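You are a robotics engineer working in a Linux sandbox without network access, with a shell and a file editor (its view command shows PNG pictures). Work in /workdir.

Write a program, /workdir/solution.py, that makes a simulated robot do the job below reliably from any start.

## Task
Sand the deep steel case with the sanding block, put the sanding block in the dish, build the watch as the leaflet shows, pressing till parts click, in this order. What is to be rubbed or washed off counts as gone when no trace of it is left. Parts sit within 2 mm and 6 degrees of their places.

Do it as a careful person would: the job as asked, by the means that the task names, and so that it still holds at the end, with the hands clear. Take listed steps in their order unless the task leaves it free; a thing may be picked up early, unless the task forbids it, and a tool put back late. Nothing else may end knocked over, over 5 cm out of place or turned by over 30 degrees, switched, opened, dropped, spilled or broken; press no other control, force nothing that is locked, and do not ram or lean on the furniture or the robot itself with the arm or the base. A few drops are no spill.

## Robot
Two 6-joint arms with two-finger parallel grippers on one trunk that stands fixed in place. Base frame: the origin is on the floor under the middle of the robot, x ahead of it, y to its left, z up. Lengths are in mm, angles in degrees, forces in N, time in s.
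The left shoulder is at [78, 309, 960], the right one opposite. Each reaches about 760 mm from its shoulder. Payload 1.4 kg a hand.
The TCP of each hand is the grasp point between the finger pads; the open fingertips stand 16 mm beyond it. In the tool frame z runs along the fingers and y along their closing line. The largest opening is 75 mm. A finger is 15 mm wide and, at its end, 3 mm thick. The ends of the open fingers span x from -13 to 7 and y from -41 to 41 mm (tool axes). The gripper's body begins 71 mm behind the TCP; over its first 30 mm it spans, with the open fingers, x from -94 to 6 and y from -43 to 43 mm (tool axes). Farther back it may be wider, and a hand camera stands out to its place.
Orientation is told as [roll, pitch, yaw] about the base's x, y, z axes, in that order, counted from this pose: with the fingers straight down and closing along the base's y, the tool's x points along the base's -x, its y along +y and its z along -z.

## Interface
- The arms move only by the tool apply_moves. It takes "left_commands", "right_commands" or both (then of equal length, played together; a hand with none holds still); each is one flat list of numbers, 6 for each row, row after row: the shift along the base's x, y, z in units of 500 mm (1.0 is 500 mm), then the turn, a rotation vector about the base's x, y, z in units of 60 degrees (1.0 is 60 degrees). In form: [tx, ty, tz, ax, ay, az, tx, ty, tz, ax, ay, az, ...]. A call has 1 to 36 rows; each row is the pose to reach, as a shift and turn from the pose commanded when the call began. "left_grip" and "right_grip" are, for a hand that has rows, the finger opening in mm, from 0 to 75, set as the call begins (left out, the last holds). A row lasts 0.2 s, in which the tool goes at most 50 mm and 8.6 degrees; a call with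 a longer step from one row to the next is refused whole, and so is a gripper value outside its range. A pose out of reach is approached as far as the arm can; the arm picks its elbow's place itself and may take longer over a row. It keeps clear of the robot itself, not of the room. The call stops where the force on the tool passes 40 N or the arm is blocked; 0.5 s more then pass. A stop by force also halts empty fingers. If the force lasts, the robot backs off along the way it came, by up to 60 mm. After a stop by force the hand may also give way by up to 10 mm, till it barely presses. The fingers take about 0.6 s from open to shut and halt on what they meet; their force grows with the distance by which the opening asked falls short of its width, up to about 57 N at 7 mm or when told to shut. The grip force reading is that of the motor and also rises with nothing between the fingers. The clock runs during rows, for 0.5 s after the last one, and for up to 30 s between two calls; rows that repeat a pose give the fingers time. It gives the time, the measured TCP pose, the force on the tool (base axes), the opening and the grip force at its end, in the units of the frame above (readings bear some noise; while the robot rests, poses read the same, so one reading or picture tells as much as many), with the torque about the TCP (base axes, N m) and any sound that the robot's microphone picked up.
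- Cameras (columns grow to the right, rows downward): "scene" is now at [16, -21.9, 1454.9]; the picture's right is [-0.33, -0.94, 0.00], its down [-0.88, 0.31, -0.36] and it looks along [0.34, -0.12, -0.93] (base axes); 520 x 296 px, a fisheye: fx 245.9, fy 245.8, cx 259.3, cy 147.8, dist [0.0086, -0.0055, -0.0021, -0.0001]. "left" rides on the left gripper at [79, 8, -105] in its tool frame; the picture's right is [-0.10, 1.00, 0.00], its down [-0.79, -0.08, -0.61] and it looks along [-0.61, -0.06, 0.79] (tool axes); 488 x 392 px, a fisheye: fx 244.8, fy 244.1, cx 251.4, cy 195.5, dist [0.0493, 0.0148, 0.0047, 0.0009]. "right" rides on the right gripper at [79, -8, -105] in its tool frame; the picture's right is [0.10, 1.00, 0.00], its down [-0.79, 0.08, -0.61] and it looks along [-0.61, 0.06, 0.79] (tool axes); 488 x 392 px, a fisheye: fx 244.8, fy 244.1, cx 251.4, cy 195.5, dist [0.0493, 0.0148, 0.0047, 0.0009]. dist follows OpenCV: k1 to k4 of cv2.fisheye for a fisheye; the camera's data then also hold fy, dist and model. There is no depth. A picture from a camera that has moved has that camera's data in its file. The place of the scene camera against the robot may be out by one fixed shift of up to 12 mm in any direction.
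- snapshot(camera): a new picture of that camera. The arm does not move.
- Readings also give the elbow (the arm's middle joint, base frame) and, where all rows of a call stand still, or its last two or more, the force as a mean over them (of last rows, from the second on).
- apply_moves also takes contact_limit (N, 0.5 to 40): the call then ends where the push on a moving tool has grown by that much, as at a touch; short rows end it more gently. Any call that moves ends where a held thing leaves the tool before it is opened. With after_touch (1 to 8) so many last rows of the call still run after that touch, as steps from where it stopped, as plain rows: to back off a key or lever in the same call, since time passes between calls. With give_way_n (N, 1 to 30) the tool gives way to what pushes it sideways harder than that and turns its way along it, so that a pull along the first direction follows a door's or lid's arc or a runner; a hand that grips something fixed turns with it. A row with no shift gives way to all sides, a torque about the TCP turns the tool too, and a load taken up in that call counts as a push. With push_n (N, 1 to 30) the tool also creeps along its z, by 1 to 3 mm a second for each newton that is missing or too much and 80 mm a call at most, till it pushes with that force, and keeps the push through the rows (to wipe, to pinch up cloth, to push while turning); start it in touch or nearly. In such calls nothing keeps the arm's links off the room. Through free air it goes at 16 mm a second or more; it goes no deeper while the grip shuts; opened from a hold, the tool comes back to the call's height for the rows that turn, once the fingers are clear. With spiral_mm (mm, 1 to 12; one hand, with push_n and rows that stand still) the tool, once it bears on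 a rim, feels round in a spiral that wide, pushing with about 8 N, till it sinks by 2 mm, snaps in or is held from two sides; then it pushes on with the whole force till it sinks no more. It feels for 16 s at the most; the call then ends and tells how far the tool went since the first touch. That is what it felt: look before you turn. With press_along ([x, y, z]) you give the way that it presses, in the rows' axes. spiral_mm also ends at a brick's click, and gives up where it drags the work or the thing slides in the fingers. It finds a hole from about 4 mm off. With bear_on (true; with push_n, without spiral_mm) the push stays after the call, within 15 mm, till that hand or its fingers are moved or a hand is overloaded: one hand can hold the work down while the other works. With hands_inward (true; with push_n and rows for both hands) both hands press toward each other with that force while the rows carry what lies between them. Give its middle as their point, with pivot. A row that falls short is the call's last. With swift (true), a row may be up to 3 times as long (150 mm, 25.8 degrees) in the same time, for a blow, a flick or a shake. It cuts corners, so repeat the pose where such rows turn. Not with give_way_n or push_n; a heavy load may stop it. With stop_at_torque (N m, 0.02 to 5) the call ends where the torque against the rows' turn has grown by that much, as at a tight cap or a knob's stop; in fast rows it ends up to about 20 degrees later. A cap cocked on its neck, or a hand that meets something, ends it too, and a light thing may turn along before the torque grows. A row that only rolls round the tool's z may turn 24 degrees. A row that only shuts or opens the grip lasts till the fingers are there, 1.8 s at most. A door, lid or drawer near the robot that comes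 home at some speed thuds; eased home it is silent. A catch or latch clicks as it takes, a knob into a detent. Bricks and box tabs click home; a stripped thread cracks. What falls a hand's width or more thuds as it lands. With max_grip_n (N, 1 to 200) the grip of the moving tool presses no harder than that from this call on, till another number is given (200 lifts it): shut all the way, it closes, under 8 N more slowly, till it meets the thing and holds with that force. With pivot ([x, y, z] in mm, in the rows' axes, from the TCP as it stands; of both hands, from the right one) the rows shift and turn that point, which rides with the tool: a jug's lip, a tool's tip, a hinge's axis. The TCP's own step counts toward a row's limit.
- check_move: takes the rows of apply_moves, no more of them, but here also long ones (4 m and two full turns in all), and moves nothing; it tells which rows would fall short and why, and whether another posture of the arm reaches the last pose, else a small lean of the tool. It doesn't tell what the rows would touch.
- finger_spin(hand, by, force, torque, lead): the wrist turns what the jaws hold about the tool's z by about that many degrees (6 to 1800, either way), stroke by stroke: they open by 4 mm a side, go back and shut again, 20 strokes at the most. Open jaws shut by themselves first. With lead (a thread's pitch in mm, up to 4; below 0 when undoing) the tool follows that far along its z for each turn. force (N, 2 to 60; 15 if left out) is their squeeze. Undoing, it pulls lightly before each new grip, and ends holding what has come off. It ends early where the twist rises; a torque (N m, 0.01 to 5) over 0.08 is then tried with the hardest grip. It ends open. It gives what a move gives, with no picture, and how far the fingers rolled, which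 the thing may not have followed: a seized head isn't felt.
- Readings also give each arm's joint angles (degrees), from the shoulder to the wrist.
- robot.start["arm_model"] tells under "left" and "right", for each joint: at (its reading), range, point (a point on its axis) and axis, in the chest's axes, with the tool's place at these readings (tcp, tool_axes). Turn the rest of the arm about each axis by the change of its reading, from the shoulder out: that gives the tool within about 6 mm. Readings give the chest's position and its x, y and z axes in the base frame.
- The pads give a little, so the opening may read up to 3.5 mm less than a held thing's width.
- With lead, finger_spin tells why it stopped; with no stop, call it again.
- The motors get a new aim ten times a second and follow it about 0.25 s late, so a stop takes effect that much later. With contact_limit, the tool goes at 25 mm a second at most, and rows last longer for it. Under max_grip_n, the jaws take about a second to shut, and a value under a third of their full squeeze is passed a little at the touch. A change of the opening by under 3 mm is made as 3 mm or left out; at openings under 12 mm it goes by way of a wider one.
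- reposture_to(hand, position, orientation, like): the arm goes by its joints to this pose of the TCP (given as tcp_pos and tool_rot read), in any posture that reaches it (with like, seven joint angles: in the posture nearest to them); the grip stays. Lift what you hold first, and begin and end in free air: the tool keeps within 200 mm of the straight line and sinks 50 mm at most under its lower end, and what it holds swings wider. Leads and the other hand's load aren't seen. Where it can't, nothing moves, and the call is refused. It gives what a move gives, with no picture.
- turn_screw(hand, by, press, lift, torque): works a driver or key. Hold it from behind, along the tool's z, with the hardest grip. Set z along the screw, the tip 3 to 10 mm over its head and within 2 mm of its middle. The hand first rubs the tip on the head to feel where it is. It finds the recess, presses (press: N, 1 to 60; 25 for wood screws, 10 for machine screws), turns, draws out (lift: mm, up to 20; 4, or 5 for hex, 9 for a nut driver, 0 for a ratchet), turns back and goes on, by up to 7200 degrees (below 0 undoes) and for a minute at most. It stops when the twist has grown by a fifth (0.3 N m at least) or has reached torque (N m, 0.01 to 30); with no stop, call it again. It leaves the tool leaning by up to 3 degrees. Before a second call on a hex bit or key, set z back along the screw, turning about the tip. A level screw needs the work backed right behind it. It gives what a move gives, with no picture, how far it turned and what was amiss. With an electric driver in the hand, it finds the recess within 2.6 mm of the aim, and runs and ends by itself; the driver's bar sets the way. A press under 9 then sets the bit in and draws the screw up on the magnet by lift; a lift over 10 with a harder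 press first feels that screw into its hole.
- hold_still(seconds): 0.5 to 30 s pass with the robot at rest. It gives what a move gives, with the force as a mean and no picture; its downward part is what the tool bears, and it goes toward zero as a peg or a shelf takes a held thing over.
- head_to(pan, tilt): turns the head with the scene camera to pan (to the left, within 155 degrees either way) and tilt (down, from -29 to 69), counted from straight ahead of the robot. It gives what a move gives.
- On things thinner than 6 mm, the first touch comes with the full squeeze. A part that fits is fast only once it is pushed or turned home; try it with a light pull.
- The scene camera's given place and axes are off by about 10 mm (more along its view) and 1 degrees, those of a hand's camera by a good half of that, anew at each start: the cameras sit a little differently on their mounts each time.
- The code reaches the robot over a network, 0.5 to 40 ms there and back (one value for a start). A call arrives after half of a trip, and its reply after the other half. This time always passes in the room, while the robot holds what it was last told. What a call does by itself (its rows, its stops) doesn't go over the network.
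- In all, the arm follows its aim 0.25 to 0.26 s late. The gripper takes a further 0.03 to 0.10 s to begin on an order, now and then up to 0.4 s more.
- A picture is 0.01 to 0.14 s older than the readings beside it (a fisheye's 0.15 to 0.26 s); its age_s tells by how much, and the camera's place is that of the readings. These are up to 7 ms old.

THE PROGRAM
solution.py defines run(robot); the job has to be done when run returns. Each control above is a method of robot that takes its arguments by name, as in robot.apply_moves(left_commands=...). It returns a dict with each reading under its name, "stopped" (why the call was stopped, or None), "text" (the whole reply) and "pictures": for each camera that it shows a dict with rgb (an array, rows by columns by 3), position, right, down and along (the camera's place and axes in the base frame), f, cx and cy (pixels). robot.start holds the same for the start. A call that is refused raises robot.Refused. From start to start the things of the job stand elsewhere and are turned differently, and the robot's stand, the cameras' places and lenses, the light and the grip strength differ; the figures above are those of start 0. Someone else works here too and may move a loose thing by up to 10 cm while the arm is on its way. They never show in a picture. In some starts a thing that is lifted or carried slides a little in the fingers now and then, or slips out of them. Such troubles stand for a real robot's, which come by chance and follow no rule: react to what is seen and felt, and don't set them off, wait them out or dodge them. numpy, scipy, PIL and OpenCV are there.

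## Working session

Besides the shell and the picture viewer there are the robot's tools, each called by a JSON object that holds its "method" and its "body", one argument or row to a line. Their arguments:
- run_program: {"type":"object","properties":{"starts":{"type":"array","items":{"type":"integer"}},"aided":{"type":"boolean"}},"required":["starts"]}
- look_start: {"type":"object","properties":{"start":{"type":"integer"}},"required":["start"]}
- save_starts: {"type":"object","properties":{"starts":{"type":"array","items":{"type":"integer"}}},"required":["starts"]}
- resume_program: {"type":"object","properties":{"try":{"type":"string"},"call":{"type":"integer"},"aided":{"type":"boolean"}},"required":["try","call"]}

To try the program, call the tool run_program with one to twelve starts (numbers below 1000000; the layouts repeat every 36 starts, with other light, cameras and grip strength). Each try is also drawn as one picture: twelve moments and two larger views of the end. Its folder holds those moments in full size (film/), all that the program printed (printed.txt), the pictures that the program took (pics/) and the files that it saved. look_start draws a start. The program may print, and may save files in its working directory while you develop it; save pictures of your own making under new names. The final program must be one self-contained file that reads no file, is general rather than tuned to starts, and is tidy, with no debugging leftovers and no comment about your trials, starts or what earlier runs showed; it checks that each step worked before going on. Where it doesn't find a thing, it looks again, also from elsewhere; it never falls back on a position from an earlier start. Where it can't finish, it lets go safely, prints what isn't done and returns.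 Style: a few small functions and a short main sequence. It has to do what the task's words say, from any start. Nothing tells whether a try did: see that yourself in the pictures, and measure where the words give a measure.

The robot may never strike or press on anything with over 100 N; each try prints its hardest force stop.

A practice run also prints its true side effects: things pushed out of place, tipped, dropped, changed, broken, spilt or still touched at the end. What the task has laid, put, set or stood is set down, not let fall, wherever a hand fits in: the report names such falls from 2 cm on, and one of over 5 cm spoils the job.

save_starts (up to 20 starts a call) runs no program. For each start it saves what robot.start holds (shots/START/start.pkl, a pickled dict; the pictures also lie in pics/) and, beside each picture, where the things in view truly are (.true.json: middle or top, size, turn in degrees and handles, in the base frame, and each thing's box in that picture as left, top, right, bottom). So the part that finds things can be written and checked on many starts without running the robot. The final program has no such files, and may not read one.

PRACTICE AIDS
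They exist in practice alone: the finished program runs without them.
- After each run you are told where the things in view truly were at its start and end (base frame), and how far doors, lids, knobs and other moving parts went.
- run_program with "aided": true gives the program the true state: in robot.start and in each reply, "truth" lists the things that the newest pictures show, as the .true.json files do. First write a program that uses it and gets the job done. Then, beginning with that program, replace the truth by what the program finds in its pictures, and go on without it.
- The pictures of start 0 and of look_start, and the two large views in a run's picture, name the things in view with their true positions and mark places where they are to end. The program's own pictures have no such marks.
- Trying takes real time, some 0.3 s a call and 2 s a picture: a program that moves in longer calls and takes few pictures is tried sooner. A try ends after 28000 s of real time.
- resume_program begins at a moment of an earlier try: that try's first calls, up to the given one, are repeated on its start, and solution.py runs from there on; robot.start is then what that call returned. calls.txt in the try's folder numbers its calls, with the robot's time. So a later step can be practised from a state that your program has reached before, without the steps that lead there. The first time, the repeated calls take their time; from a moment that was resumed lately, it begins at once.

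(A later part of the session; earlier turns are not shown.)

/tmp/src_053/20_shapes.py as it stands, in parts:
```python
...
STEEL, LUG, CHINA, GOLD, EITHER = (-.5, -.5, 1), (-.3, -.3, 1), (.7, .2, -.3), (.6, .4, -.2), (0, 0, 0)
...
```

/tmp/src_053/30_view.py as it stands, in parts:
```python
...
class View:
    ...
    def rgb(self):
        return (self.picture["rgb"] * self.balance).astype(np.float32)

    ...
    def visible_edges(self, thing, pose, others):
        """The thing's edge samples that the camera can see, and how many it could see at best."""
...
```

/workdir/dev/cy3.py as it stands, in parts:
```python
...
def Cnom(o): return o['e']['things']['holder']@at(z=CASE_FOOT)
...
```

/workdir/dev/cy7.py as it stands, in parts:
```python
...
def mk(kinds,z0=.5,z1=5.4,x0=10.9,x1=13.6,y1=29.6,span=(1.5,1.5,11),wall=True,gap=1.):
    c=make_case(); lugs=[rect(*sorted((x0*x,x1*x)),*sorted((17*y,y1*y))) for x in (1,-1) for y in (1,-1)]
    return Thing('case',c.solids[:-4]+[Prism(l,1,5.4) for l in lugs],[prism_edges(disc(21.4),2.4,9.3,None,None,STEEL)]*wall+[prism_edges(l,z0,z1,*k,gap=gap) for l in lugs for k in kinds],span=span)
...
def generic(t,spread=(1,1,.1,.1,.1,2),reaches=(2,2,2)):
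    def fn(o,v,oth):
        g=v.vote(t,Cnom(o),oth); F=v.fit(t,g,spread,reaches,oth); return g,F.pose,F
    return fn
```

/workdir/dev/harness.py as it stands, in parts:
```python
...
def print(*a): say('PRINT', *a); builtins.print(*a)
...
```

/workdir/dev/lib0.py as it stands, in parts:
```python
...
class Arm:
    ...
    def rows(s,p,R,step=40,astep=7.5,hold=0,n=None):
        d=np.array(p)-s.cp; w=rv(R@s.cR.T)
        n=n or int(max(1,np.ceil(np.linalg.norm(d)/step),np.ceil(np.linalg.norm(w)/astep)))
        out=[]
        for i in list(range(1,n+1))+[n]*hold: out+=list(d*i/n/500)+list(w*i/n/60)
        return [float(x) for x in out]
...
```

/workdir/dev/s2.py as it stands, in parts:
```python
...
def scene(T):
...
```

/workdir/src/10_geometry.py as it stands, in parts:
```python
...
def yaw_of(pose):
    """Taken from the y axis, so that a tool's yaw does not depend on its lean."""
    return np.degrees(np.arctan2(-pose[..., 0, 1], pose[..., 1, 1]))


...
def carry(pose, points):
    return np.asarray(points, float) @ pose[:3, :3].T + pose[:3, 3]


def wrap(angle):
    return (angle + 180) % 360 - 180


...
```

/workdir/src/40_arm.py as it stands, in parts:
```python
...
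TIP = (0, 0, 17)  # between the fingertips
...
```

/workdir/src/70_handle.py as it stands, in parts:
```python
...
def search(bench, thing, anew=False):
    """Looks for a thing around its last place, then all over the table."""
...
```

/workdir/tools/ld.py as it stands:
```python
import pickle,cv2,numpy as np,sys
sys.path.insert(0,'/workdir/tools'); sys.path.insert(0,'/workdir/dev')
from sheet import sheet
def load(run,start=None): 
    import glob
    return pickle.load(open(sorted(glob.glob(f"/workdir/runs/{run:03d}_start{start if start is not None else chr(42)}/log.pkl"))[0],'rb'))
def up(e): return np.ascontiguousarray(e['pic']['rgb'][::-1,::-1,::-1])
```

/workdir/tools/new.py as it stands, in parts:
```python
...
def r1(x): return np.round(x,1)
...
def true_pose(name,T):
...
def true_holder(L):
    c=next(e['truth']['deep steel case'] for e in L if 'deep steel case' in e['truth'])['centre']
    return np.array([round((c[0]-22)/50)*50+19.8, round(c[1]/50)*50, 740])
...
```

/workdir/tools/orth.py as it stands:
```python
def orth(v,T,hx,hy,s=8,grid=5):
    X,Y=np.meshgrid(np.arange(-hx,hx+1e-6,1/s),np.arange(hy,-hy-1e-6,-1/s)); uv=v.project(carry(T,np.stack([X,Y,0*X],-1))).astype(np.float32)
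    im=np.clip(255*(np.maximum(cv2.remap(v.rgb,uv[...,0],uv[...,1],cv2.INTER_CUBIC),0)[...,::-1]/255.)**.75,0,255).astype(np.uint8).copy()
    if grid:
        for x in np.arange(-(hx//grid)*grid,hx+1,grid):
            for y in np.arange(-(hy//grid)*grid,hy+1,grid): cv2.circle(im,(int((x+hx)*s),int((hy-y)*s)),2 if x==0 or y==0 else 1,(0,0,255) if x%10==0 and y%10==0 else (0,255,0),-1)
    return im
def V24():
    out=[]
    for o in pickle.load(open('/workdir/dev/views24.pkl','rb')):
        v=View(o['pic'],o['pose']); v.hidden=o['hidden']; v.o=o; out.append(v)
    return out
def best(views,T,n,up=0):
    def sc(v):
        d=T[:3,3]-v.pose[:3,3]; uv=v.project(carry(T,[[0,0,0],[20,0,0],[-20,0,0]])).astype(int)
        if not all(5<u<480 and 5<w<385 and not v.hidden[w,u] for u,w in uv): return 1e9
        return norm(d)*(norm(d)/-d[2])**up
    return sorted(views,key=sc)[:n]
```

```bash
cd /workdir && sed -i "s/^    if klass(o)\[-1\]=='F' or abs.*/    if skip(o): continue/; s/^S=\[\]/S=[]; skip=globals().get('skip',lambda o:klass(o)[-1]=='F' or abs(geo(o)).max()>33 or o['e']['load'] or hash(o['id'])%3==0)/" dev/cy7.py && cat > /tmp/a.py <<'E'
import sys
part=int(sys.argv[1])
skip=lambda o:hash(o['id'])%4!=part or (o['e']['load']=='sanding block' and hash(o['id'])%12>3)
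exec(open('/workdir/dev/cy7.py').read())
t=mk([(LUG,None,LUG),(EITHER,EITHER,EITHER)]); rows=[]
for o,v,oth,k in S:
    v.rgb=v.rgb.astype(np.float32); g,p,F=generic(t)(o,v,oth); v.rgb=None
    d=inv(Cnom(o))@p; n=len(v.visible_edges(t,p,oth)[0]); prior=np.diag(np.array([1,1,.1,.1,.1,2.])**-2)
    C=inv(F.certainty); side=np.sign(o['cam'][1]); ld=o['e']['load'] or ''
    rows.append((o['id'],k,ld,yaw_of(d)-o['yaw'],*(d[:2,3]-o['off']),F.quality,np.sqrt(C[5,5]),n,norm(o['cam']-[0,0,27]),abs(geo(o)).max(),np.sqrt(C[0,0]),np.sqrt(C[1,1])))
pickle.dump(rows,open(f'/tmp/rows{part}.pkl','wb'))
E
export OMP_NUM_THREADS=1 OPENBLAS_NUM_THREADS=1; (python3 /tmp/a.py 0; python3 /tmp/a.py 1) & (python3 /tmp/a.py 2; python3 /tmp/a.py 3); wait
cat > /tmp/b.py <<'E'
import pickle,numpy as np
R=sum((pickle.load(open(f'/tmp/rows{p}.pkl','rb')) for p in range(4)),[]); A=np.array([r[3:] for r in R]); ld=np.array([r[2] for r in R])
def tab(name,x,bins,m=True):
    print(name)
    for a,b in zip(bins,bins[1:]):
        s=(x>=a)&(x<b)&m
        if s.any(): print(f'  {a}..{b} n{s.sum():4d} yaw rms {np.sqrt((A[s,0]**2).mean()):.2f} >2:{(abs(A[s,0])>2).sum()} >4:{(abs(A[s,0])>4).sum()} xy {np.round(np.sqrt((A[s,1:3]**2).mean(0)),2)}')
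tab('quality',A[:,3],[0,.2,.3,.4,.5,.6,.7,.8,1.01]); tab('sigma',A[:,4],[0,.08,.1,.12,.15,.2,.3,.5,3]); tab('dist',A[:,6],[0,140,160,180,200,220,260]); tab('off axis',A[:,7],[0,20,30,35,40,90])
for l in set(ld): s=ld==l; print(l,s.sum(),np.round(np.percentile(abs(A[s,0]),[50,90,98]),1),np.round(np.percentile(A[s,4],[10,50,90]),2),np.round(np.percentile(A[s,3],[10,50,90]),2))
E
python3 /tmp/b.py
```

```text
quality
  0..0.2 n 100 yaw rms 3.95 >2:44 >4:22 xy [0.69 0.75]
  0.2..0.3 n  25 yaw rms 4.87 >2:19 >4:10 xy [0.77 0.71]
  0.3..0.4 n  30 yaw rms 4.73 >2:17 >4:13 xy [0.75 0.89]
  0.4..0.5 n 167 yaw rms 2.10 >2:34 >4:13 xy [0.61 0.65]
  0.5..0.6 n 548 yaw rms 1.49 >2:40 >4:16 xy [0.48 0.54]
  0.6..0.7 n 551 yaw rms 0.67 >2:15 >4:2 xy [0.41 0.52]
  0.7..0.8 n 197 yaw rms 0.46 >2:2 >4:0 xy [0.4 0.5]
  0.8..1.01 n  14 yaw rms 0.28 >2:0 >4:0 xy [0.32 0.35]
sigma
  0.12..0.15 n   5 yaw rms 0.33 >2:0 >4:0 xy [0.47 0.32]
  0.15..0.2 n 130 yaw rms 0.29 >2:0 >4:0 xy [0.34 0.59]
  0.2..0.3 n 762 yaw rms 0.42 >2:5 >4:0 xy [0.39 0.49]
  0.3..0.5 n 306 yaw rms 1.04 >2:17 >4:3 xy [0.52 0.54]
  0.5..3 n 429 yaw rms 3.27 >2:149 >4:73 xy [0.64 0.7 ]
dist
  0..140 n 147 yaw rms 0.96 >2:9 >4:2 xy [0.44 0.64]
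  140..160 n 611 yaw rms 1.03 >2:18 >4:8 xy [0.43 0.5 ]
  160..180 n 372 yaw rms 1.04 >2:23 >4:5 xy [0.5  0.59]
  180..200 n 175 yaw rms 2.95 >2:37 >4:22 xy [0.55 0.67]
  200..220 n 100 yaw rms 3.04 >2:29 >4:18 xy [0.53 0.55]
  220..260 n 227 yaw rms 2.51 >2:55 >4:21 xy [0.58 0.57]
off axis
  0..20 n1087 yaw rms 1.46 >2:78 >4:39 xy [0.46 0.53]
  20..30 n 298 yaw rms 1.07 >2:27 >4:1 xy [0.49 0.61]
  30..35 n  56 yaw rms 1.78 >2:9 >4:5 xy [0.39 0.59]
  35..40 n  38 yaw rms 1.35 >2:5 >4:1 xy [0.46 0.51]
  40..90 n 153 yaw rms 3.75 >2:52 >4:30 xy [0.71 0.73]
 960 [0.3 2.  6.9] [0.2  0.29 1.24] [0.43 0.58 0.7 ]
buckle strap 83 [1.8 5.8 7. ] [0.23 1.42 2.  ] [0.   0.31 0.61]
movement ring 73 [0.2 0.9 7.7] [0.21 0.26 0.42] [0.51 0.62 0.71]
bezel 61 [0.4 1.1 5.9] [0.23 0.28 0.88] [0.48 0.6  0.73]
tail strap 18 [1.  5.5 7.5] [1.03 2.   2.  ] [0.   0.   0.68]
sanding block 290 [0.3 1.4 3.8] [0.2  0.25 0.72] [0.5  0.63 0.73]
dial 75 [0.4 2.1 3.3] [0.2  0.31 0.93] [0.46 0.59 0.72]
glass 72 [0.3 0.8 5.5] [0.22 0.28 0.69] [0.51 0.61 0.72]
```

```bash
cd /workdir && cat > dev/q2.py <<'E'
import re,glob,sys,numpy as np
def parse(l):
    return {m[0]:tuple(map(float,m[1:])) for m in re.findall(r'(\w+) (-?\d+),(-?\d+) y(-?\d+) t(\d+) z(-?\d+)\.\.(-?\d+)',l)}
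w=lambda a:(a+180)%360-180
for p in sorted(glob.glob('/workdir/runs/*/log.txt')):
    run=int(p.split('/')[3][:3])
    if run<int(sys.argv[1]): continue
    L=open(p).read().split('\n'); b=None; name=None
    for l in L:
        if 'TR before' in l: b=parse(l)
        m=re.search(r'> press (\w+)',l)
        if m: name=m[1]
        if 'TR after' in l and name in('buckle','tail') and b and name in b and 'case' in b:
            a=parse(l)
            if name not in a or 'case' not in a: continue
            f=lambda t:f"case {w(t['case'][2]+90):3.0f} strap-case {w(t[name][2]-t['case'][2]):3.0f} xy {t[name][0]:3.0f},{t[name][1]:3.0f} t{t[name][3]:.0f} z{t[name][4]:.0f}..{t[name][5]:.0f} dial {w(t.get('dial',(0,0,np.nan))[2]-t['case'][2]):3.0f}"
            print(p.split('/')[3],name[:4],f(b),' -> ',re.search(r'clicks \d',l)[0][-1],f(a))
E
python3 dev/q2.py 40
```

```text
041_start253 buck case  -5 strap-case   1 xy   5, 66 t5 z21..29 dial  -4  ->  1 case  -5 strap-case   1 xy   6, 66 t0 z22..26 dial  -5
041_start253 tail case   4 strap-case  -5 xy   1,-82 t0 z23..28 dial  -4  ->  1 case   4 strap-case  -5 xy   1,-82 t0 z22..26 dial  -4
041_start284 buck case  -2 strap-case   0 xy   2, 68 t1 z22..28 dial  -2  ->  1 case  -2 strap-case   1 xy   1, 66 t0 z22..26 dial  -1
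041_start284 tail case   1 strap-case   1 xy   3,-81 t0 z23..28 dial  -1  ->  1 case   1 strap-case   1 xy   3,-81 t0 z22..26 dial  -1
042_start293 buck case   0 strap-case  -4 xy   3, 66 t1 z22..28 dial  -4  ->  1 case  -1 strap-case  -4 xy   3, 66 t0 z22..26 dial  -3
042_start293 tail case   0 strap-case  -2 xy  -2,-81 t0 z23..28 dial  -4  ->  1 case  -1 strap-case  -1 xy  -2,-82 t0 z22..26 dial  -3
042_start306 buck case  -1 strap-case   1 xy  -1, 66 t1 z22..28 dial   0  ->  1 case   0 strap-case   1 xy  -1, 66 t0 z22..26 dial  -1
042_start306 tail case   0 strap-case   0 xy   0,-82 t0 z23..28 dial   0  ->  1 case   0 strap-case   0 xy   0,-82 t0 z22..26 dial   0
042_start307 buck case   5 strap-case  -5 xy  -2, 67 t1 z22..28 dial   0  ->  1 case   4 strap-case  -5 xy   0, 66 t0 z22..26 dial  -1
042_start307 tail case   1 strap-case  -1 xy   1,-80 t0 z23..28 dial  -1  ->  1 case   1 strap-case  -1 xy   1,-80 t0 z22..26 dial  -1
042_start311 buck case  -2 strap-case   1 xy   2, 66 t1 z22..28 dial   0  ->  1 case  -2 strap-case   2 xy   2, 67 t0 z22..26 dial   0
042_start311 tail case   0 strap-case  -1 xy   0,-81 t0 z23..28 dial   0  ->  1 case   0 strap-case  -1 xy   0,-81 t0 z22..26 dial   1
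052_start293 buck case  -1 strap-case   3 xy  -2, 66 t1 z22..28 dial   0  ->  1 case  -1 strap-case   4 xy  -2, 66 t0 z22..26 dial   0
052_start293 tail case  -1 strap-case   0 xy  -2,-82 t0 z23..28 dial   0  ->  1 case  -1 strap-case   0 xy  -2,-81 t0 z22..26 dial   0
052_start294 buck case   0 strap-case  -2 xy   1, 67 t180 z22..26 dial   0  ->  0 case   0 strap-case  -3 xy   1, 67 t180 z22..26 dial   0
052_start294 buck case   0 strap-case  -3 xy   1, 67 t180 z22..26 dial   0  ->  0 case   0 strap-case  -2 xy   1, 67 t180 z22..26 dial   0
052_start294 buck case   1 strap-case   2 xy  -4, 68 t180 z22..26 dial   0  ->  0 case   1 strap-case   2 xy  -4, 68 t180 z22..26 dial   0
052_start294 buck case   1 strap-case   2 xy  -4, 68 t180 z22..26 dial   0  ->  0 case   1 strap-case   2 xy  -4, 68 t180 z22..26 dial   0
052_start294 buck case   3 strap-case  -1 xy  -4, 66 t180 z22..26 dial  -1  ->  0 case   3 strap-case  -1 xy  -4, 66 t180 z22..26 dial   0
052_start294 buck case   3 strap-case  -1 xy  -4, 66 t180 z22..26 dial   0  ->  0 case   4 strap-case  -3 xy  -4, 67 t180 z22..26 dial   0
052_start294 buck case   6 strap-case  -6 xy  -3, 67 t180 z22..26 dial  -1  ->  0 case   6 strap-case  -5 xy  -4, 67 t180 z22..26 dial  -1
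052_start294 buck case   6 strap-case  -5 xy  -4, 67 t180 z22..26 dial  -1  ->  0 case   6 strap-case  -3 xy  -6, 66 t180 z22..26 dial  -1
052_start294 buck case   4 strap-case  -2 xy  -3, 66 t180 z22..26 dial   0  ->  0 case   5 strap-case  -3 xy  -4, 65 t180 z22..26 dial  -1
052_start294 buck case   5 strap-case  -3 xy  -4, 65 t180 z22..26 dial  -1  ->  0 case   5 strap-case  -3 xy  -4, 65 t180 z22..26 dial  -1
052_start294 buck case   0 strap-case   0 xy  -1, 68 t180 z22..26 dial  -1  ->  0 case   0 strap-case   1 xy  -2, 65 t180 z22..26 dial   0
052_start294 buck case   0 strap-case   1 xy  -2, 65 t180 z22..26 dial   0  ->  0 case   0 strap-case   1 xy  -2, 65 t180 z22..26 dial   0
052_start294 buck case   2 strap-case  -1 xy  -2, 68 t180 z22..26 dial   0  ->  0 case   2 strap-case  -1 xy  -2, 68 t180 z22..26 dial   0
052_start294 buck case   2 strap-case  -1 xy  -2, 68 t180 z22..26 dial   0  ->  0 case   3 strap-case  -2 xy  -3, 69 t180 z22..26 dial   0
052_start294 buck case  -2 strap-case   3 xy   0, 68 t180 z22..26 dial   0  ->  0 case  -2 strap-case   3 xy   0, 68 t180 z22..26 dial   0
052_start294 buck case  -2 strap-case   3 xy   0, 68 t180 z22..26 dial   0  ->  0 case  -2 strap-case   3 xy  -1, 69 t180 z22..26 dial   0
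052_start307 buck case   3 strap-case  -7 xy   1, 66 t1 z22..28 dial   2  ->  0 case   0 strap-case  -3 xy   2, 66 t1 z22..28 dial   2
052_start307 buck case   0 strap-case  -3 xy   2, 66 t1 z22..28 dial   2  ->  1 case  -3 strap-case  -3 xy   5, 66 t0 z22..26 dial   3
052_start307 tail case  -3 strap-case   1 xy  -3,-82 t0 z23..28 dial   3  ->  1 case  -3 strap-case   1 xy  -4,-82 t0 z22..26 dial   3
052_start322 buck case  -1 strap-case   2 xy   0, 66 t1 z22..28 dial   1  ->  1 case  -1 strap-case   1 xy   0, 66 t0 z22..26 dial   1
052_start322 tail case   0 strap-case   0 xy   0,-82 t0 z23..28 dial   0  ->  1 case   0 strap-case   0 xy   0,-82 t0 z22..26 dial   0
055_start291 buck case   2 strap-case  -7 xy   2, 65 t1 z22..28 dial   2  ->  1 case   2 strap-case  -6 xy   2, 66 t0 z22..26 dial   2
055_start291 tail case   1 strap-case  -3 xy  -3,-80 t4 z22..32 dial -18  ->  1 case   1 strap-case  -4 xy  -2,-80 t0 z22..26 dial -19
055_start294 buck case   2 strap-case   2 xy  -4, 67 t2 z22..28 dial   0  ->  1 case   1 strap-case   3 xy  -4, 67 t0 z22..26 dial   1
055_start294 tail case   1 strap-case  -1 xy   0,-80 t0 z23..28 dial   0  ->  1 case   1 strap-case  -1 xy   0,-80 t0 z22..26 dial   0
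055_start305 buck case   4 strap-case  -2 xy  -3, 67 t1 z22..28 dial  -3  ->  1 case   2 strap-case  -2 xy  -2, 67 t0 z22..26 dial  -3
055_start305 tail case   8 strap-case  -9 xy   1,-81 t4 z22..32 dial  -4  ->  1 case   8 strap-case   6 xy  17,-80 t0 z22..26 dial  -1
055_start307 buck case   1 strap-case   0 xy  -1, 66 t1 z22..28 dial  -2  ->  1 case   8 strap-case   0 xy  -9, 67 t0 z22..26 dial  -2
055_start307 tail case  -1 strap-case   4 xy   3,-81 t0 z23..28 dial  -2  ->  1 case  -1 strap-case   4 xy   3,-81 t0 z22..26 dial  -2
055_start320 buck case  -6 strap-case   4 xy   2, 65 t18 z19..33 dial   1  ->  1 case  -1 strap-case  -2 xy   2, 66 t0 z22..26 dial  -1
055_start320 tail case  -1 strap-case  -1 xy  -3,-81 t0 z23..28 dial  -1  ->  1 case  -1 strap-case  -1 xy  -4,-81 t0 z22..26 dial  -1
```

```bash
cd /workdir && cat > dev/q3.py <<'E'
exec(open('/workdir/tools/new.py').read())
for p in sorted(glob.glob('/workdir/runs/0[4-9]*/log.pkl')):
    run,st=int(p.split('/')[3][:3]),int(p.split('start')[1].split('/')[0])
    if run<int(sys.argv[1]): continue
    try: L=load(run,st); H0=true_holder(L)
    except Exception: continue
    for i,e in enumerate(L[:-1]):
        n=e['load']
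        if not n or 'strap' not in n or L[i+1]['load'] or 'lay_on_case' not in e['tag'] or 'set_aside' in e['tag']: continue
        j=i
        while 'land' in L[j-1]['tag'] and L[j-1]['load']: j-=1
        def tr(e,name):
            t=e['truth'].get(name); 
            if not t or 'centre' not in t: return None
            return t
        def sy(e):
            t=tr(e,n); return 'none' if t is None else f"{wrap(t['yaw']+90):4.0f} t{t['tilt']:2.0f} end{r1(carry(true_pose(n,e['truth']),(0,0,0))-H0)[:2]} z{t['foot_top_z'][0]-740:.0f}"
        cy=lambda e:(lambda t:np.nan if t is None else wrap(t['yaw']+90))(tr(e,'deep steel case'))
        H=e['things']['holder']; bel=inv(H)@e['pose']@inv(e['mount'])@e['held']; sgn=90 if n[0]=='b' else -90
        tip=carry(inv(e['held']),TIP)
        print(run,st,n[:4],f"#{j}-{i} grip{np.round(tip)} goal {yaw_of(inv(H)@e['things']['case']):4.1f} bel {wrap(yaw_of(bel)-sgn):4.1f} | case",*[f'{cy(L[k]):.0f}' for k in range(j,i+2)],'| held',sy(e),'| free',sy(L[i+1]))
E
python3 dev/q3.py 41 | sed 's/  */ /g'
```

```text
41 253 buck #97-99 grip[35. -0. 1.] goal -2.0 bel -1.7 | case -6 -5 -5 -5 | held -2 t 0 end[ 3.7 25.3] z27 | free -4 t 5 end[ 2.2 23.4] z21
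41 253 tail #112-113 grip[55. 0. 2.] goal -0.5 bel -0.5 | case 4 4 4 | held -1 t 1 end[ 2.2 -25.3] z25 | free -1 t 0 end[ 2.2 -25.3] z23
41 284 buck #96-98 grip[44. -0. 3.] goal -2.0 bel -1.7 | case -3 -3 -2 -2 | held -2 t 8 end[-0.3 25.3] z26 | free -2 t 1 end[ 0.7 25.3] z22
41 284 tail #120-121 grip[55. 0. 1.] goal 1.5 bel 1.7 | case 1 1 1 | held 1 t 1 end[ 3.2 -24.3] z28 | free 2 t 0 end[ 1.2 -24.3] z23
42 293 buck #87-89 grip[34. -0. 2.] goal -0.0 bel 0.2 | case -1 0 0 0 | held 0 t 1 end[ 0.2 23.3] z29 | free -4 t 1 end[ 0.2 23.4] z22
42 293 tail #98-100 grip[57. 0. 3.] goal -1.5 bel -1.6 | case -1 0 0 0 | held -2 t 6 end[ 0.2 -24.3] z23 | free -2 t 0 end[ 0.2 -24.3] z23
42 306 buck #60-62 grip[26. 0. 1.] goal 0.5 bel 0.6 | case 0 0 -1 -1 | held 1 t 1 end[-0.1 23.3] z27 | free 0 t 1 end[-0.8 23.3] z22
42 306 tail #73-74 grip[55. -0. 1.] goal -0.5 bel -0.4 | case 0 0 0 | held -1 t 0 end[ 1.2 -25.3] z30 | free 0 t 0 end[ 0.2 -25.3] z23
42 307 buck #86-90 grip[19. -0. 2.] goal 0.5 bel 0.5 | case 2 2 4 6 7 5 | held 0 t14 end[ 0.2 23.3] z24 | free 0 t 1 end[-1.8 24.3] z22
42 307 tail #99-101 grip[71. -0. -5.] goal 1.5 bel 1.4 | case 1 1 1 1 | held 1 t 0 end[ -0.8 -24.3] z27 | free 0 t 0 end[ 1.2 -23.3] z23
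42 311 buck #61-63 grip[34. -0. 1.] goal -0.5 bel -0.3 | case -2 -2 -2 -2 | held 0 t 1 end[ 2.2 25.3] z25 | free -1 t 1 end[ 1.5 23.3] z22
42 311 tail #75-76 grip[54. -0. 2.] goal -1.0 bel -1.0 | case 0 0 0 | held -1 t 1 end[ 0.2 -25.3] z27 | free -1 t 0 end[ 1.2 -24.3] z23
52 291 buck #57-57 grip[34. 0. -2.] goal -0.5 bel 20.9 | case 2 2 | held 21 t 7 end[-108.5 -323.9] z16 | free 70 t 7 end[ -87.7 -237.6] z15
52 293 buck #79-81 grip[60. 0. 1.] goal 0.5 bel 0.7 | case -1 -1 -1 -1 | held 1 t 0 end[ 0.9 23.3] z28 | free 2 t 1 end[-0.3 23.3] z22
52 293 tail #92-94 grip[54. 0. 1.] goal -2.0 bel -2.0 | case -1 -1 -1 -1 | held -2 t 1 end[ 1.2 -25.3] z30 | free -1 t 0 end[ -0.8 -25.3] z23
52 294 buck #59-60 grip[45. -0. 4.] goal 1.0 bel 0.8 | case 0 0 0 | held 0 t179 end[ 0.2 24.3] z31 | free -2 t180 end[-0.3 24.3] z22
52 294 buck #76-77 grip[35. -0. -2.] goal 1.5 bel 1.3 | case 1 1 1 | held 2 t180 end[ 0.7 26.3] z27 | free 3 t180 end[-1.6 25.4] z22
52 294 buck #93-94 grip[34. -0. -2.] goal 2.0 bel 2.2 | case 3 3 3 | held 2 t179 end[-1.3 24.3] z27 | free 2 t180 end[-2.3 23.3] z22
52 294 buck #113-115 grip[36. 0. -2.] goal -0.5 bel -0.4 | case 7 4 6 6 | held -1 t180 end[-0.5 24.3] z27 | free 0 t180 end[-2.8 24.3] z22
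52 294 buck #134-136 grip[35. -0. -3.] goal 1.0 bel 1.1 | case 7 5 4 4 | held 2 t176 end[-1.3 22.3] z22 | free 2 t180 end[-1.3 23.3] z22
52 294 buck #154-155 grip[35. -0. -2.] goal 0.5 bel 0.2 | case 4 0 0 | held 1 t161 end[-0.1 24.3] z22 | free 0 t180 end[-0.8 25.3] z22
52 294 buck #170-172 grip[35. -0. -4.] goal 1.0 bel 1.0 | case 6 3 2 2 | held 1 t170 end[-0.1 25.3] z21 | free 1 t180 end[-1.1 25.3] z22
52 294 buck #190-193 grip[35. -0. -3.] goal -0.5 bel -0.3 | case 4 3 0 -2 -2 | held 0 t171 end[ 1.2 25.3] z22 | free 1 t180 end[ 0.9 25.3] z22
52 307 buck #119-122 grip[33. -0. 3.] goal -0.0 bel -0.1 | case -1 2 1 2 3 | held 0 t14 end[ 0.2 22.3] z25 | free -4 t 1 end[-1.8 23.4] z22
52 307 tail #135-136 grip[61. -0. 1.] goal -2.0 bel -1.7 | case -3 -3 -3 | held -2 t 1 end[ -1.8 -24.3] z27 | free -2 t 0 end[ -0.8 -25.3] z23
52 322 buck #69-70 grip[40. -0. 2.] goal 0.5 bel 0.5 | case 0 -1 -1 | held 0 t 1 end[ 0.2 22.3] z26 | free 1 t 1 end[ 0.9 23.3] z22
52 322 tail #79-80 grip[56. 0. 1.] goal -0.5 bel -0.4 | case -1 -1 0 | held -1 t 1 end[ 1.2 -26.3] z28 | free 0 t 0 end[ 0.2 -25.3] z23
55 291 buck #70-72 grip[33. -0. 3.] goal -2.0 bel -2.1 | case 0 2 1 2 | held -2 t 1 end[ 1.7 24.3] z28 | free -5 t 1 end[-1.5 22.5] z22
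55 291 tail #85-87 grip[65. -0. -1.] goal -2.0 bel -2.1 | case 0 1 1 1 | held -2 t 7 end[ -1.8 -23.3] z25 | free -2 t 4 end[ -0.8 -23.3] z22
55 294 buck #57-58 grip[33. 0. 2.] goal 1.0 bel 1.0 | case 0 1 2 | held 1 t 0 end[ 0.9 25.3] z28 | free 4 t 2 end[-0.8 24.4] z22
55 294 tail #68-70 grip[61. 0. 1.] goal 0.5 bel 0.3 | case 1 1 1 1 | held 0 t 0 end[ 0.2 -22.3] z25 | free 0 t 0 end[ 0.2 -23.3] z23
55 305 buck #96-97 grip[35. 0. 4.] goal 2.0 bel 2.0 | case 4 4 4 | held 2 t 7 end[-1.3 23.3] z26 | free 2 t 1 end[-1.3 24.3] z22
55 305 tail #111-112 grip[84. -0. 1.] goal -1.5 bel -1.4 | case 8 8 8 | held -2 t 7 end[ 1.2 -24.3] z25 | free -1 t 4 end[ 2.2 -24.3] z22
55 307 buck #88-89 grip[34. -0. 3.] goal 0.5 bel 0.2 | case 0 1 1 | held 0 t13 end[ 0.2 22.3] z23 | free 1 t 1 end[-0.1 23.3] z22
55 307 tail #103-104 grip[83. -0. 1.] goal 2.0 bel 2.0 | case -1 -1 -1 | held 2 t 0 end[ 2.2 -25.3] z28 | free 3 t 0 end[ 0.2 -24.4] z23
55 320 buck #58-60 grip[69. -0. 2.] goal 0.5 bel 0.7 | case 0 -6 -6 -6 | held 1 t 2 end[ 0.9 22.3] z26 | free -2 t18 end[ 0.7 22.3] z19
55 320 tail #70-71 grip[54. -0. 1.] goal -2.5 bel -2.5 | case -1 -1 -1 | held -3 t 0 end[ 0.2 -24.4] z29 | free -2 t 0 end[ -0.8 -24.3] z23
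```

```bash
cd /workdir && python3 - <<'E'
import json,glob
for f in sorted(glob.glob('shots/0/pics/*scene.true.json')):
    d=json.load(open(f))
    for t in (d if isinstance(d,list) else d.get('things',d)):
        print(str(t)[:330])
E
ls start0/pics
```

```text
{'name': 'sanding block', 'centre': [484.0, -87.0, 751.0], 'size': [44.0, 25.0, 22.0], 'yaw': 72.0, 'tilt': 0, 'foot_top_z': [740.0, 762.0], 'box': [230, 95, 244, 104]}
{'name': 'deep steel case', 'centre': [572.0, -100.0, 768.0], 'size': [59.0, 49.0, 12.0], 'yaw': -90.0, 'tilt': 0, 'foot_top_z': [762.0, 773.0], 'box': [225, 71, 243, 83]}
{'name': 'dish', 'top': [580.0, -325.0, 744.0], 'size': [84.0, 74.0], 'yaw': -90.0}
{'name': 'movement ring', 'centre': [536.0, 113.0, 759.0], 'size': [37.0, 37.0, 4.0], 'yaw': -104.0, 'tilt': 0, 'foot_top_z': [757.0, 762.0]}
{'name': 'dial movement', 'centre': [519.0, 45.0, 760.0], 'size': [37.0, 37.0, 7.0], 'yaw': -174.0, 'tilt': 0, 'foot_top_z': [757.0, 764.0], 'box': [192, 96, 202, 105]}
{'name': 'domed watch glass', 'centre': [481.0, 127.0, 759.0], 'size': [40.0, 40.0, 5.0], 'yaw': -104.0, 'tilt': 0, 'foot_top_z': [757.0, 762.0]}
{'name': 'fluted bezel', 'centre': [465.0, 58.0, 760.0], 'size': [46.0, 46.0, 7.0], 'yaw': -104.0, 'tilt': 0, 'foot_top_z': [757.0, 764.0], 'box': [190, 108, 205, 121]}
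{'name': 'buckle strap', 'centre': [493.0, -167.0, 742.0], 'size': [85.0, 24.0, 4.0], 'yaw': -165.0, 'tilt': 0, 'foot_top_z': [740.0, 744.0], 'box': [249, 84, 264, 103]}
{'name': 'tail strap', 'centre': [463.0, -286.0, 759.0], 'size': [114.0, 21.0, 4.0], 'yaw': -111.0, 'tilt': 0, 'foot_top_z': [757.0, 761.0], 'box': [277, 84, 297, 92]}
{'name': 'strap rest', 'centre': [442.0, -279.0, 748.0], 'size': [120.0, 90.0, 17.0], 'yaw': -111.0, 'tilt': 0, 'foot_top_z': [740.0, 757.0], 'box': [276, 84, 305, 108]}
{'name': 'watch parts board', 'centre': [500.0, 86.0, 749.0], 'size': [135.0, 120.0, 19.0], 'yaw': -104.0, 'tilt': 0, 'foot_top_z': [740.0, 759.0], 'box': [168, 95, 209, 128]}
{'name': 'dish', 'centre': [580.0, -325.0, 747.0], 'size': [90.0, 80.0, 14.0], 'yaw': -90.0, 'tilt': 0, 'foot_top_z': [740.0, 754.0]}
000_left.json
000_left.png
000_right.json
000_right.png
000_scene.json
000_scene.png
```

View /workdir/start0/pics/000_scene.png

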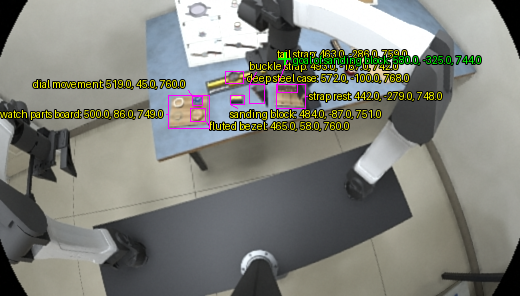

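```bash
cd /workdir && cp -r src /tmp/src_055 && cat src/10_geometry.py | sed -n 1,104p && sed -n 91,175p dev/harness.py | cut -c1-220
```

```text
"""Sands the watch case, puts the sanding block in the dish and builds the watch."""
from contextlib import suppress
from functools import cached_property
from itertools import cycle, islice
from typing import NamedTuple

import cv2
import numpy as np
from numpy.linalg import inv, norm
from scipy.ndimage import gaussian_filter, gaussian_filter1d
from scipy.optimize import linprog
from scipy.signal import fftconvolve
from scipy.spatial.transform import Rotation

# ------------------------------------------------------------------ frames (4x4; mm and degrees)

UP = np.array([0.0, 0.0, 1.0])
FINGERS_DOWN = np.diag([-1.0, 1.0, -1.0])
TABLE = 740.0  # the level that each arm's readings are tied to when it looks at the holder


class Trouble(Exception):
    """A step did not work this time."""


class Defeat(Exception):
    """A step can't be done."""


def frame(rot=np.eye(3), pos=(0, 0, 0)):
    pose = np.eye(4)
    pose[:3, :3], pose[:3, 3] = rot, pos
    return pose


def turn(vector):
    return Rotation.from_rotvec(vector, degrees=True).as_matrix()


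def turn_of(pose):
    return Rotation.from_matrix(pose[..., :3, :3]).as_rotvec(degrees=True)


def at(x=0.0, y=0.0, z=0.0, yaw=0.0):
    return frame(turn([0, 0, yaw]), (x, y, z))


def turns(place, step=30):
    return np.array([place @ at(yaw=yaw) for yaw in range(0, 360, step)])


def yaw_of(pose):
    """Taken from the y axis, so that a tool's yaw does not depend on its lean."""
    return np.degrees(np.arctan2(-pose[..., 0, 1], pose[..., 1, 1]))


def tilt_of(pose):
    return np.degrees(np.arccos(np.clip(pose[2, 2], -1, 1)))


def levelled(pose, z=None):
    return at(pose[0, 3], pose[1, 3], pose[2, 3] if z is None else z, yaw_of(pose))


def carry(pose, points):
    return np.asarray(points, float) @ pose[:3, :3].T + pose[:3, 3]


def wrap(angle):
    return (angle + 180) % 360 - 180


def apart(a, b):
    """Distance of two frames, seen from above."""
    return norm(a[:2, 3] - b[:2, 3])


def unmoved(a, b):
    return apart(a, b) + 20 * norm(a[:2, 0] - b[:2, 0]) < 7


def between(start, end, share):
    return frame(turn(share * turn_of(end @ inv(start))) @ start[:3, :3],
                 start[:3, 3] + share * (end[:3, 3] - start[:3, 3]))


def polar(radius, angle):
    return radius * np.array([np.cos(np.radians(angle)), np.sin(np.radians(angle))])


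def rect(x0, x1, y0, y1):
    return np.array([[x0, y0], [x1, y0], [x1, y1], [x0, y1]], float)


def rounded(half_x, half_y, radius, steps=5):
    angles = np.radians([90 * (corner + share) for corner in range(4) for share in np.linspace(0, 1, steps)])
    centres = np.repeat([[1, 1], [-1, 1], [-1, -1], [1, -1]], steps, 0) * [half_x - radius, half_y - radius]
    return centres + radius * np.c_[np.cos(angles), np.sin(angles)]


def disc(radius, x=0.0, y=0.0, sides=48):
    angles = np.arange(sides) * 2 * np.pi / sides
    return [x, y] + radius / np.cos(np.pi / sides) * np.c_[np.cos(angles), np.sin(angles)]

_blook = Bench.look
def blook(s, arm):
    e0 = arm.pose; h0 = arm.held; v = _blook(s, arm); F = v.entry['fits']; h = [f for f in F if f[0] == 'holder']
    v.entry.update(pose=v.pose, balance=v.balance)
    if arm.load: F = [f for f in F if f[0] == arm.load.name]
    txt = f'look #{v.index} {arm.side} {P(arm.pose @ at(z=16))} holder {max([f[3] for f in h], default=0):.2f} shift {r1(arm.pose[:3,3]-e0[:3,3])}'
    if arm.load: txt += f' | load q {F[-1][3]:.2f} d {dtext(inv(h0) @ arm.held)} at {P(arm.load.pose)} {true_text(arm.load.name, arm.load.pose)}'
    say(txt); return v
Bench.look = blook
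_bfit = Bench.fit; SCORES = []
def bfit(s, view, thing, guess, *a):
    r = _bfit(s, view, thing, guess, *a); r[1] is None or SCORES.append((r[0], view.last_fit[0] if hasattr(view, 'last_fit') else 0, r[1], view.index)); return r
Bench.fit = bfit
_detect = Bench.detect
def detect(s, views, thing, anywhere=True):
    del SCORES[:]; old = thing.pose; r = _detect(s, views, thing, anywhere); S = sorted(SCORES, key=lambda f: -f[0])
    if S and not anywhere and not any(n in [f.name for f in traceback.extract_stack()] for n in ('take', 'land', 'lay_on_case')) : pass
    elif S and not anywhere and norm(thing.middle - BENCH[0].active.pose[:3, 3]) > 60: pass
    elif S:
        nxt = [f[0] for f in S if apart(f[2], S[0][2]) > 10][:1]
        say(f'  detect {thing.name} {"any" if anywhere else ""} {"ok" if r else "NO"} #{S[0][3]} {S[0][0]:.2f} q {S[0][1]:.2f} next {r2(nxt)} {P(S[0][2])}', true_text(thing.name, S[0][2]))
    else: say(f'  detect {thing.name} nothing')
    return r
Bench.detect = detect
_wc = watch_case
def watch_case(b, *a):
    v = _wc(b, *a); say('  case', P(b.case.pose), true_text('case', b.case.pose)); return v
_arrive = Arm.arrive
def arrive(s, pose, *a):
    _arrive(s, pose, *a); say('  arrive', r1((s.pose @ at(z=16))[:3, 3] - (pose @ at(z=16))[:3, 3]), 'F', SPY[0].last[s.side + '_wrist_force'])
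Arm.arrive = arrive
_route = route
def route(bench, thing, *a):
    t = time.process_time(); arm, hold, goal = _route(bench, thing, *a)
    say(f'route {thing.name} {arm.side} tool {P(thing.pose @ hold)} lean {-np.degrees(np.arcsin(hold[2,0])):.0f} goal {show(goal)} cpu {time.process_time()-t:.1f}'); return arm, hold, goal
TAGS = 'survey search look_at hover take land let_go set_aside fetch press rust_left rub sand_quarter sand clear_dish put_block_away drop_in click_in pinch sweep spin_dial fit_dial fit_cover straighten fit_strap finish'.
for _n in TAGS:
    if _n in globals() and _n not in ('look_at', 'hover', 'fetch'): globals()[_n] = traced(globals()[_n], _n)
TAGS += ['settle', 'lay_on_case']
_rl = rust_left
def rust_left(*a):
    m = _rl(*a); b = BENCH[0]; arm = b.holding(b.block); say('RUST', r1(m), 'tip', arm and r1(carry(inv(arm.held), TIP))); return m
_grip = Arm.grip
def grip(s, w, *a, **k):
    p = s.read; _grip(s, w, *a, **k); say('  grip', r1(w), '->', s.width, 'drift', r1((s.read - p)[:3, 3]))
Arm.grip = grip
_play = Arm.play
def play(s, aims, *a, **k):
    r = _play(s, aims, *a, **k)
    L = traceback.sys._getframe(1).f_locals
    if traceback.sys._getframe(1).f_code.co_name == 'press' and a and a[0] != 15:
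        say('  stage', L['force'], 'tip', r1(carry(inv(L['seat']) @ s.pose, TIP_CORNERS)[:, 2].min()), 'F', SPY[0].last[s.side + '_wrist_force'])
    if traceback.sys._getframe(1).f_code.co_name == 'rub' and 'side' in L and aims[0] is not L.get('_') and a[0] != 20:
        rel = inv(L['spot']) @ s.pose @ s.held
        say('stroke', r1(rel[:3, 3]), r1(turn_of(rel))[:2], r1(L['across']), r1(L['drags'][L['side']]), 'end', L['side'], SPY[0].last[s.side + '_wrist_force'])
    return r
Arm.play = play
def tr(tag):
    S = SPY[0].seen; out = []
    for n in ('deep steel case', 'dial movement', 'domed watch glass', 'fluted bezel', 'buckle strap', 'tail strap'):
        t = S.get(n)
        if t and HOLDER and norm((t['centre'] - HOLDER[0])[:2]) < (100 if 'strap' in n else 30):
            c = np.subtract(t['centre'], HOLDER[0]); z = np.subtract(t['foot_top_z'], 740)
            out.append(f"{n.split()[0 if 'strap' in n or 'dial' in n else -1]} {c[0]:.0f},{c[1]:.0f} y{t['yaw']:.0f} t{t['tilt']:.0f} z{z[0]:.0f}..{z[1]:.0f}")
    say('TR', tag, ' | '.join(out))
_press = press
def press(b, part, *a):
    tr('before'); _press(b, part, *a); b.active.look(); tr(f'after clicks {b.clicks}')
STATES = []; STEP = [0]; _persist = persist
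def state_of(b):
    return dict(call=CALLS[0], step=STEP[0], clock=CLOCK[0], holder=HOLDER[:], start=b.start0, bare=np.packbits(b.bare), active=b.active and b.active.side,
        loose=[t.name for t in b.parts], things={t.name: {k: v for k, v in vars(t).items() if k in ('pose', 'fitted')} for t in b.things},
        arms=[{k: (v and v.name if k == 'load' else list(v) if isinstance(v, list) else v) for k, v in vars(a).items() if k not in ('robot', 'chain')} for a in b.arms])
def persist(step, *a, **k):
    if [f.name for f in traceback.extract_stack()].count('persist') > 1 or traceback.extract_stack()[-2].name != 'run': return _persist(step, *a, **k)
    STEP[0] += 1
    if RESUME and STEP[0] < RESUME['step']: return
    if STEP[0] > LAST_STEP: return
    STATES.append(state_of(BENCH[0])); say(f'STEP {STEP[0]} @{CALLS[0]}')
    return _persist(step, *a, **k)
RESUME = None; LAST_STEP = 99; CLOCK_LIMIT = 2600
_init2 = Bench.__init__
def init2(s, robot):
    if not RESUME:
        s.start0 = {k: v for k, v in robot.start.items() if k in ('arm_model', 'chest position')}; return _init2(s, robot)
```

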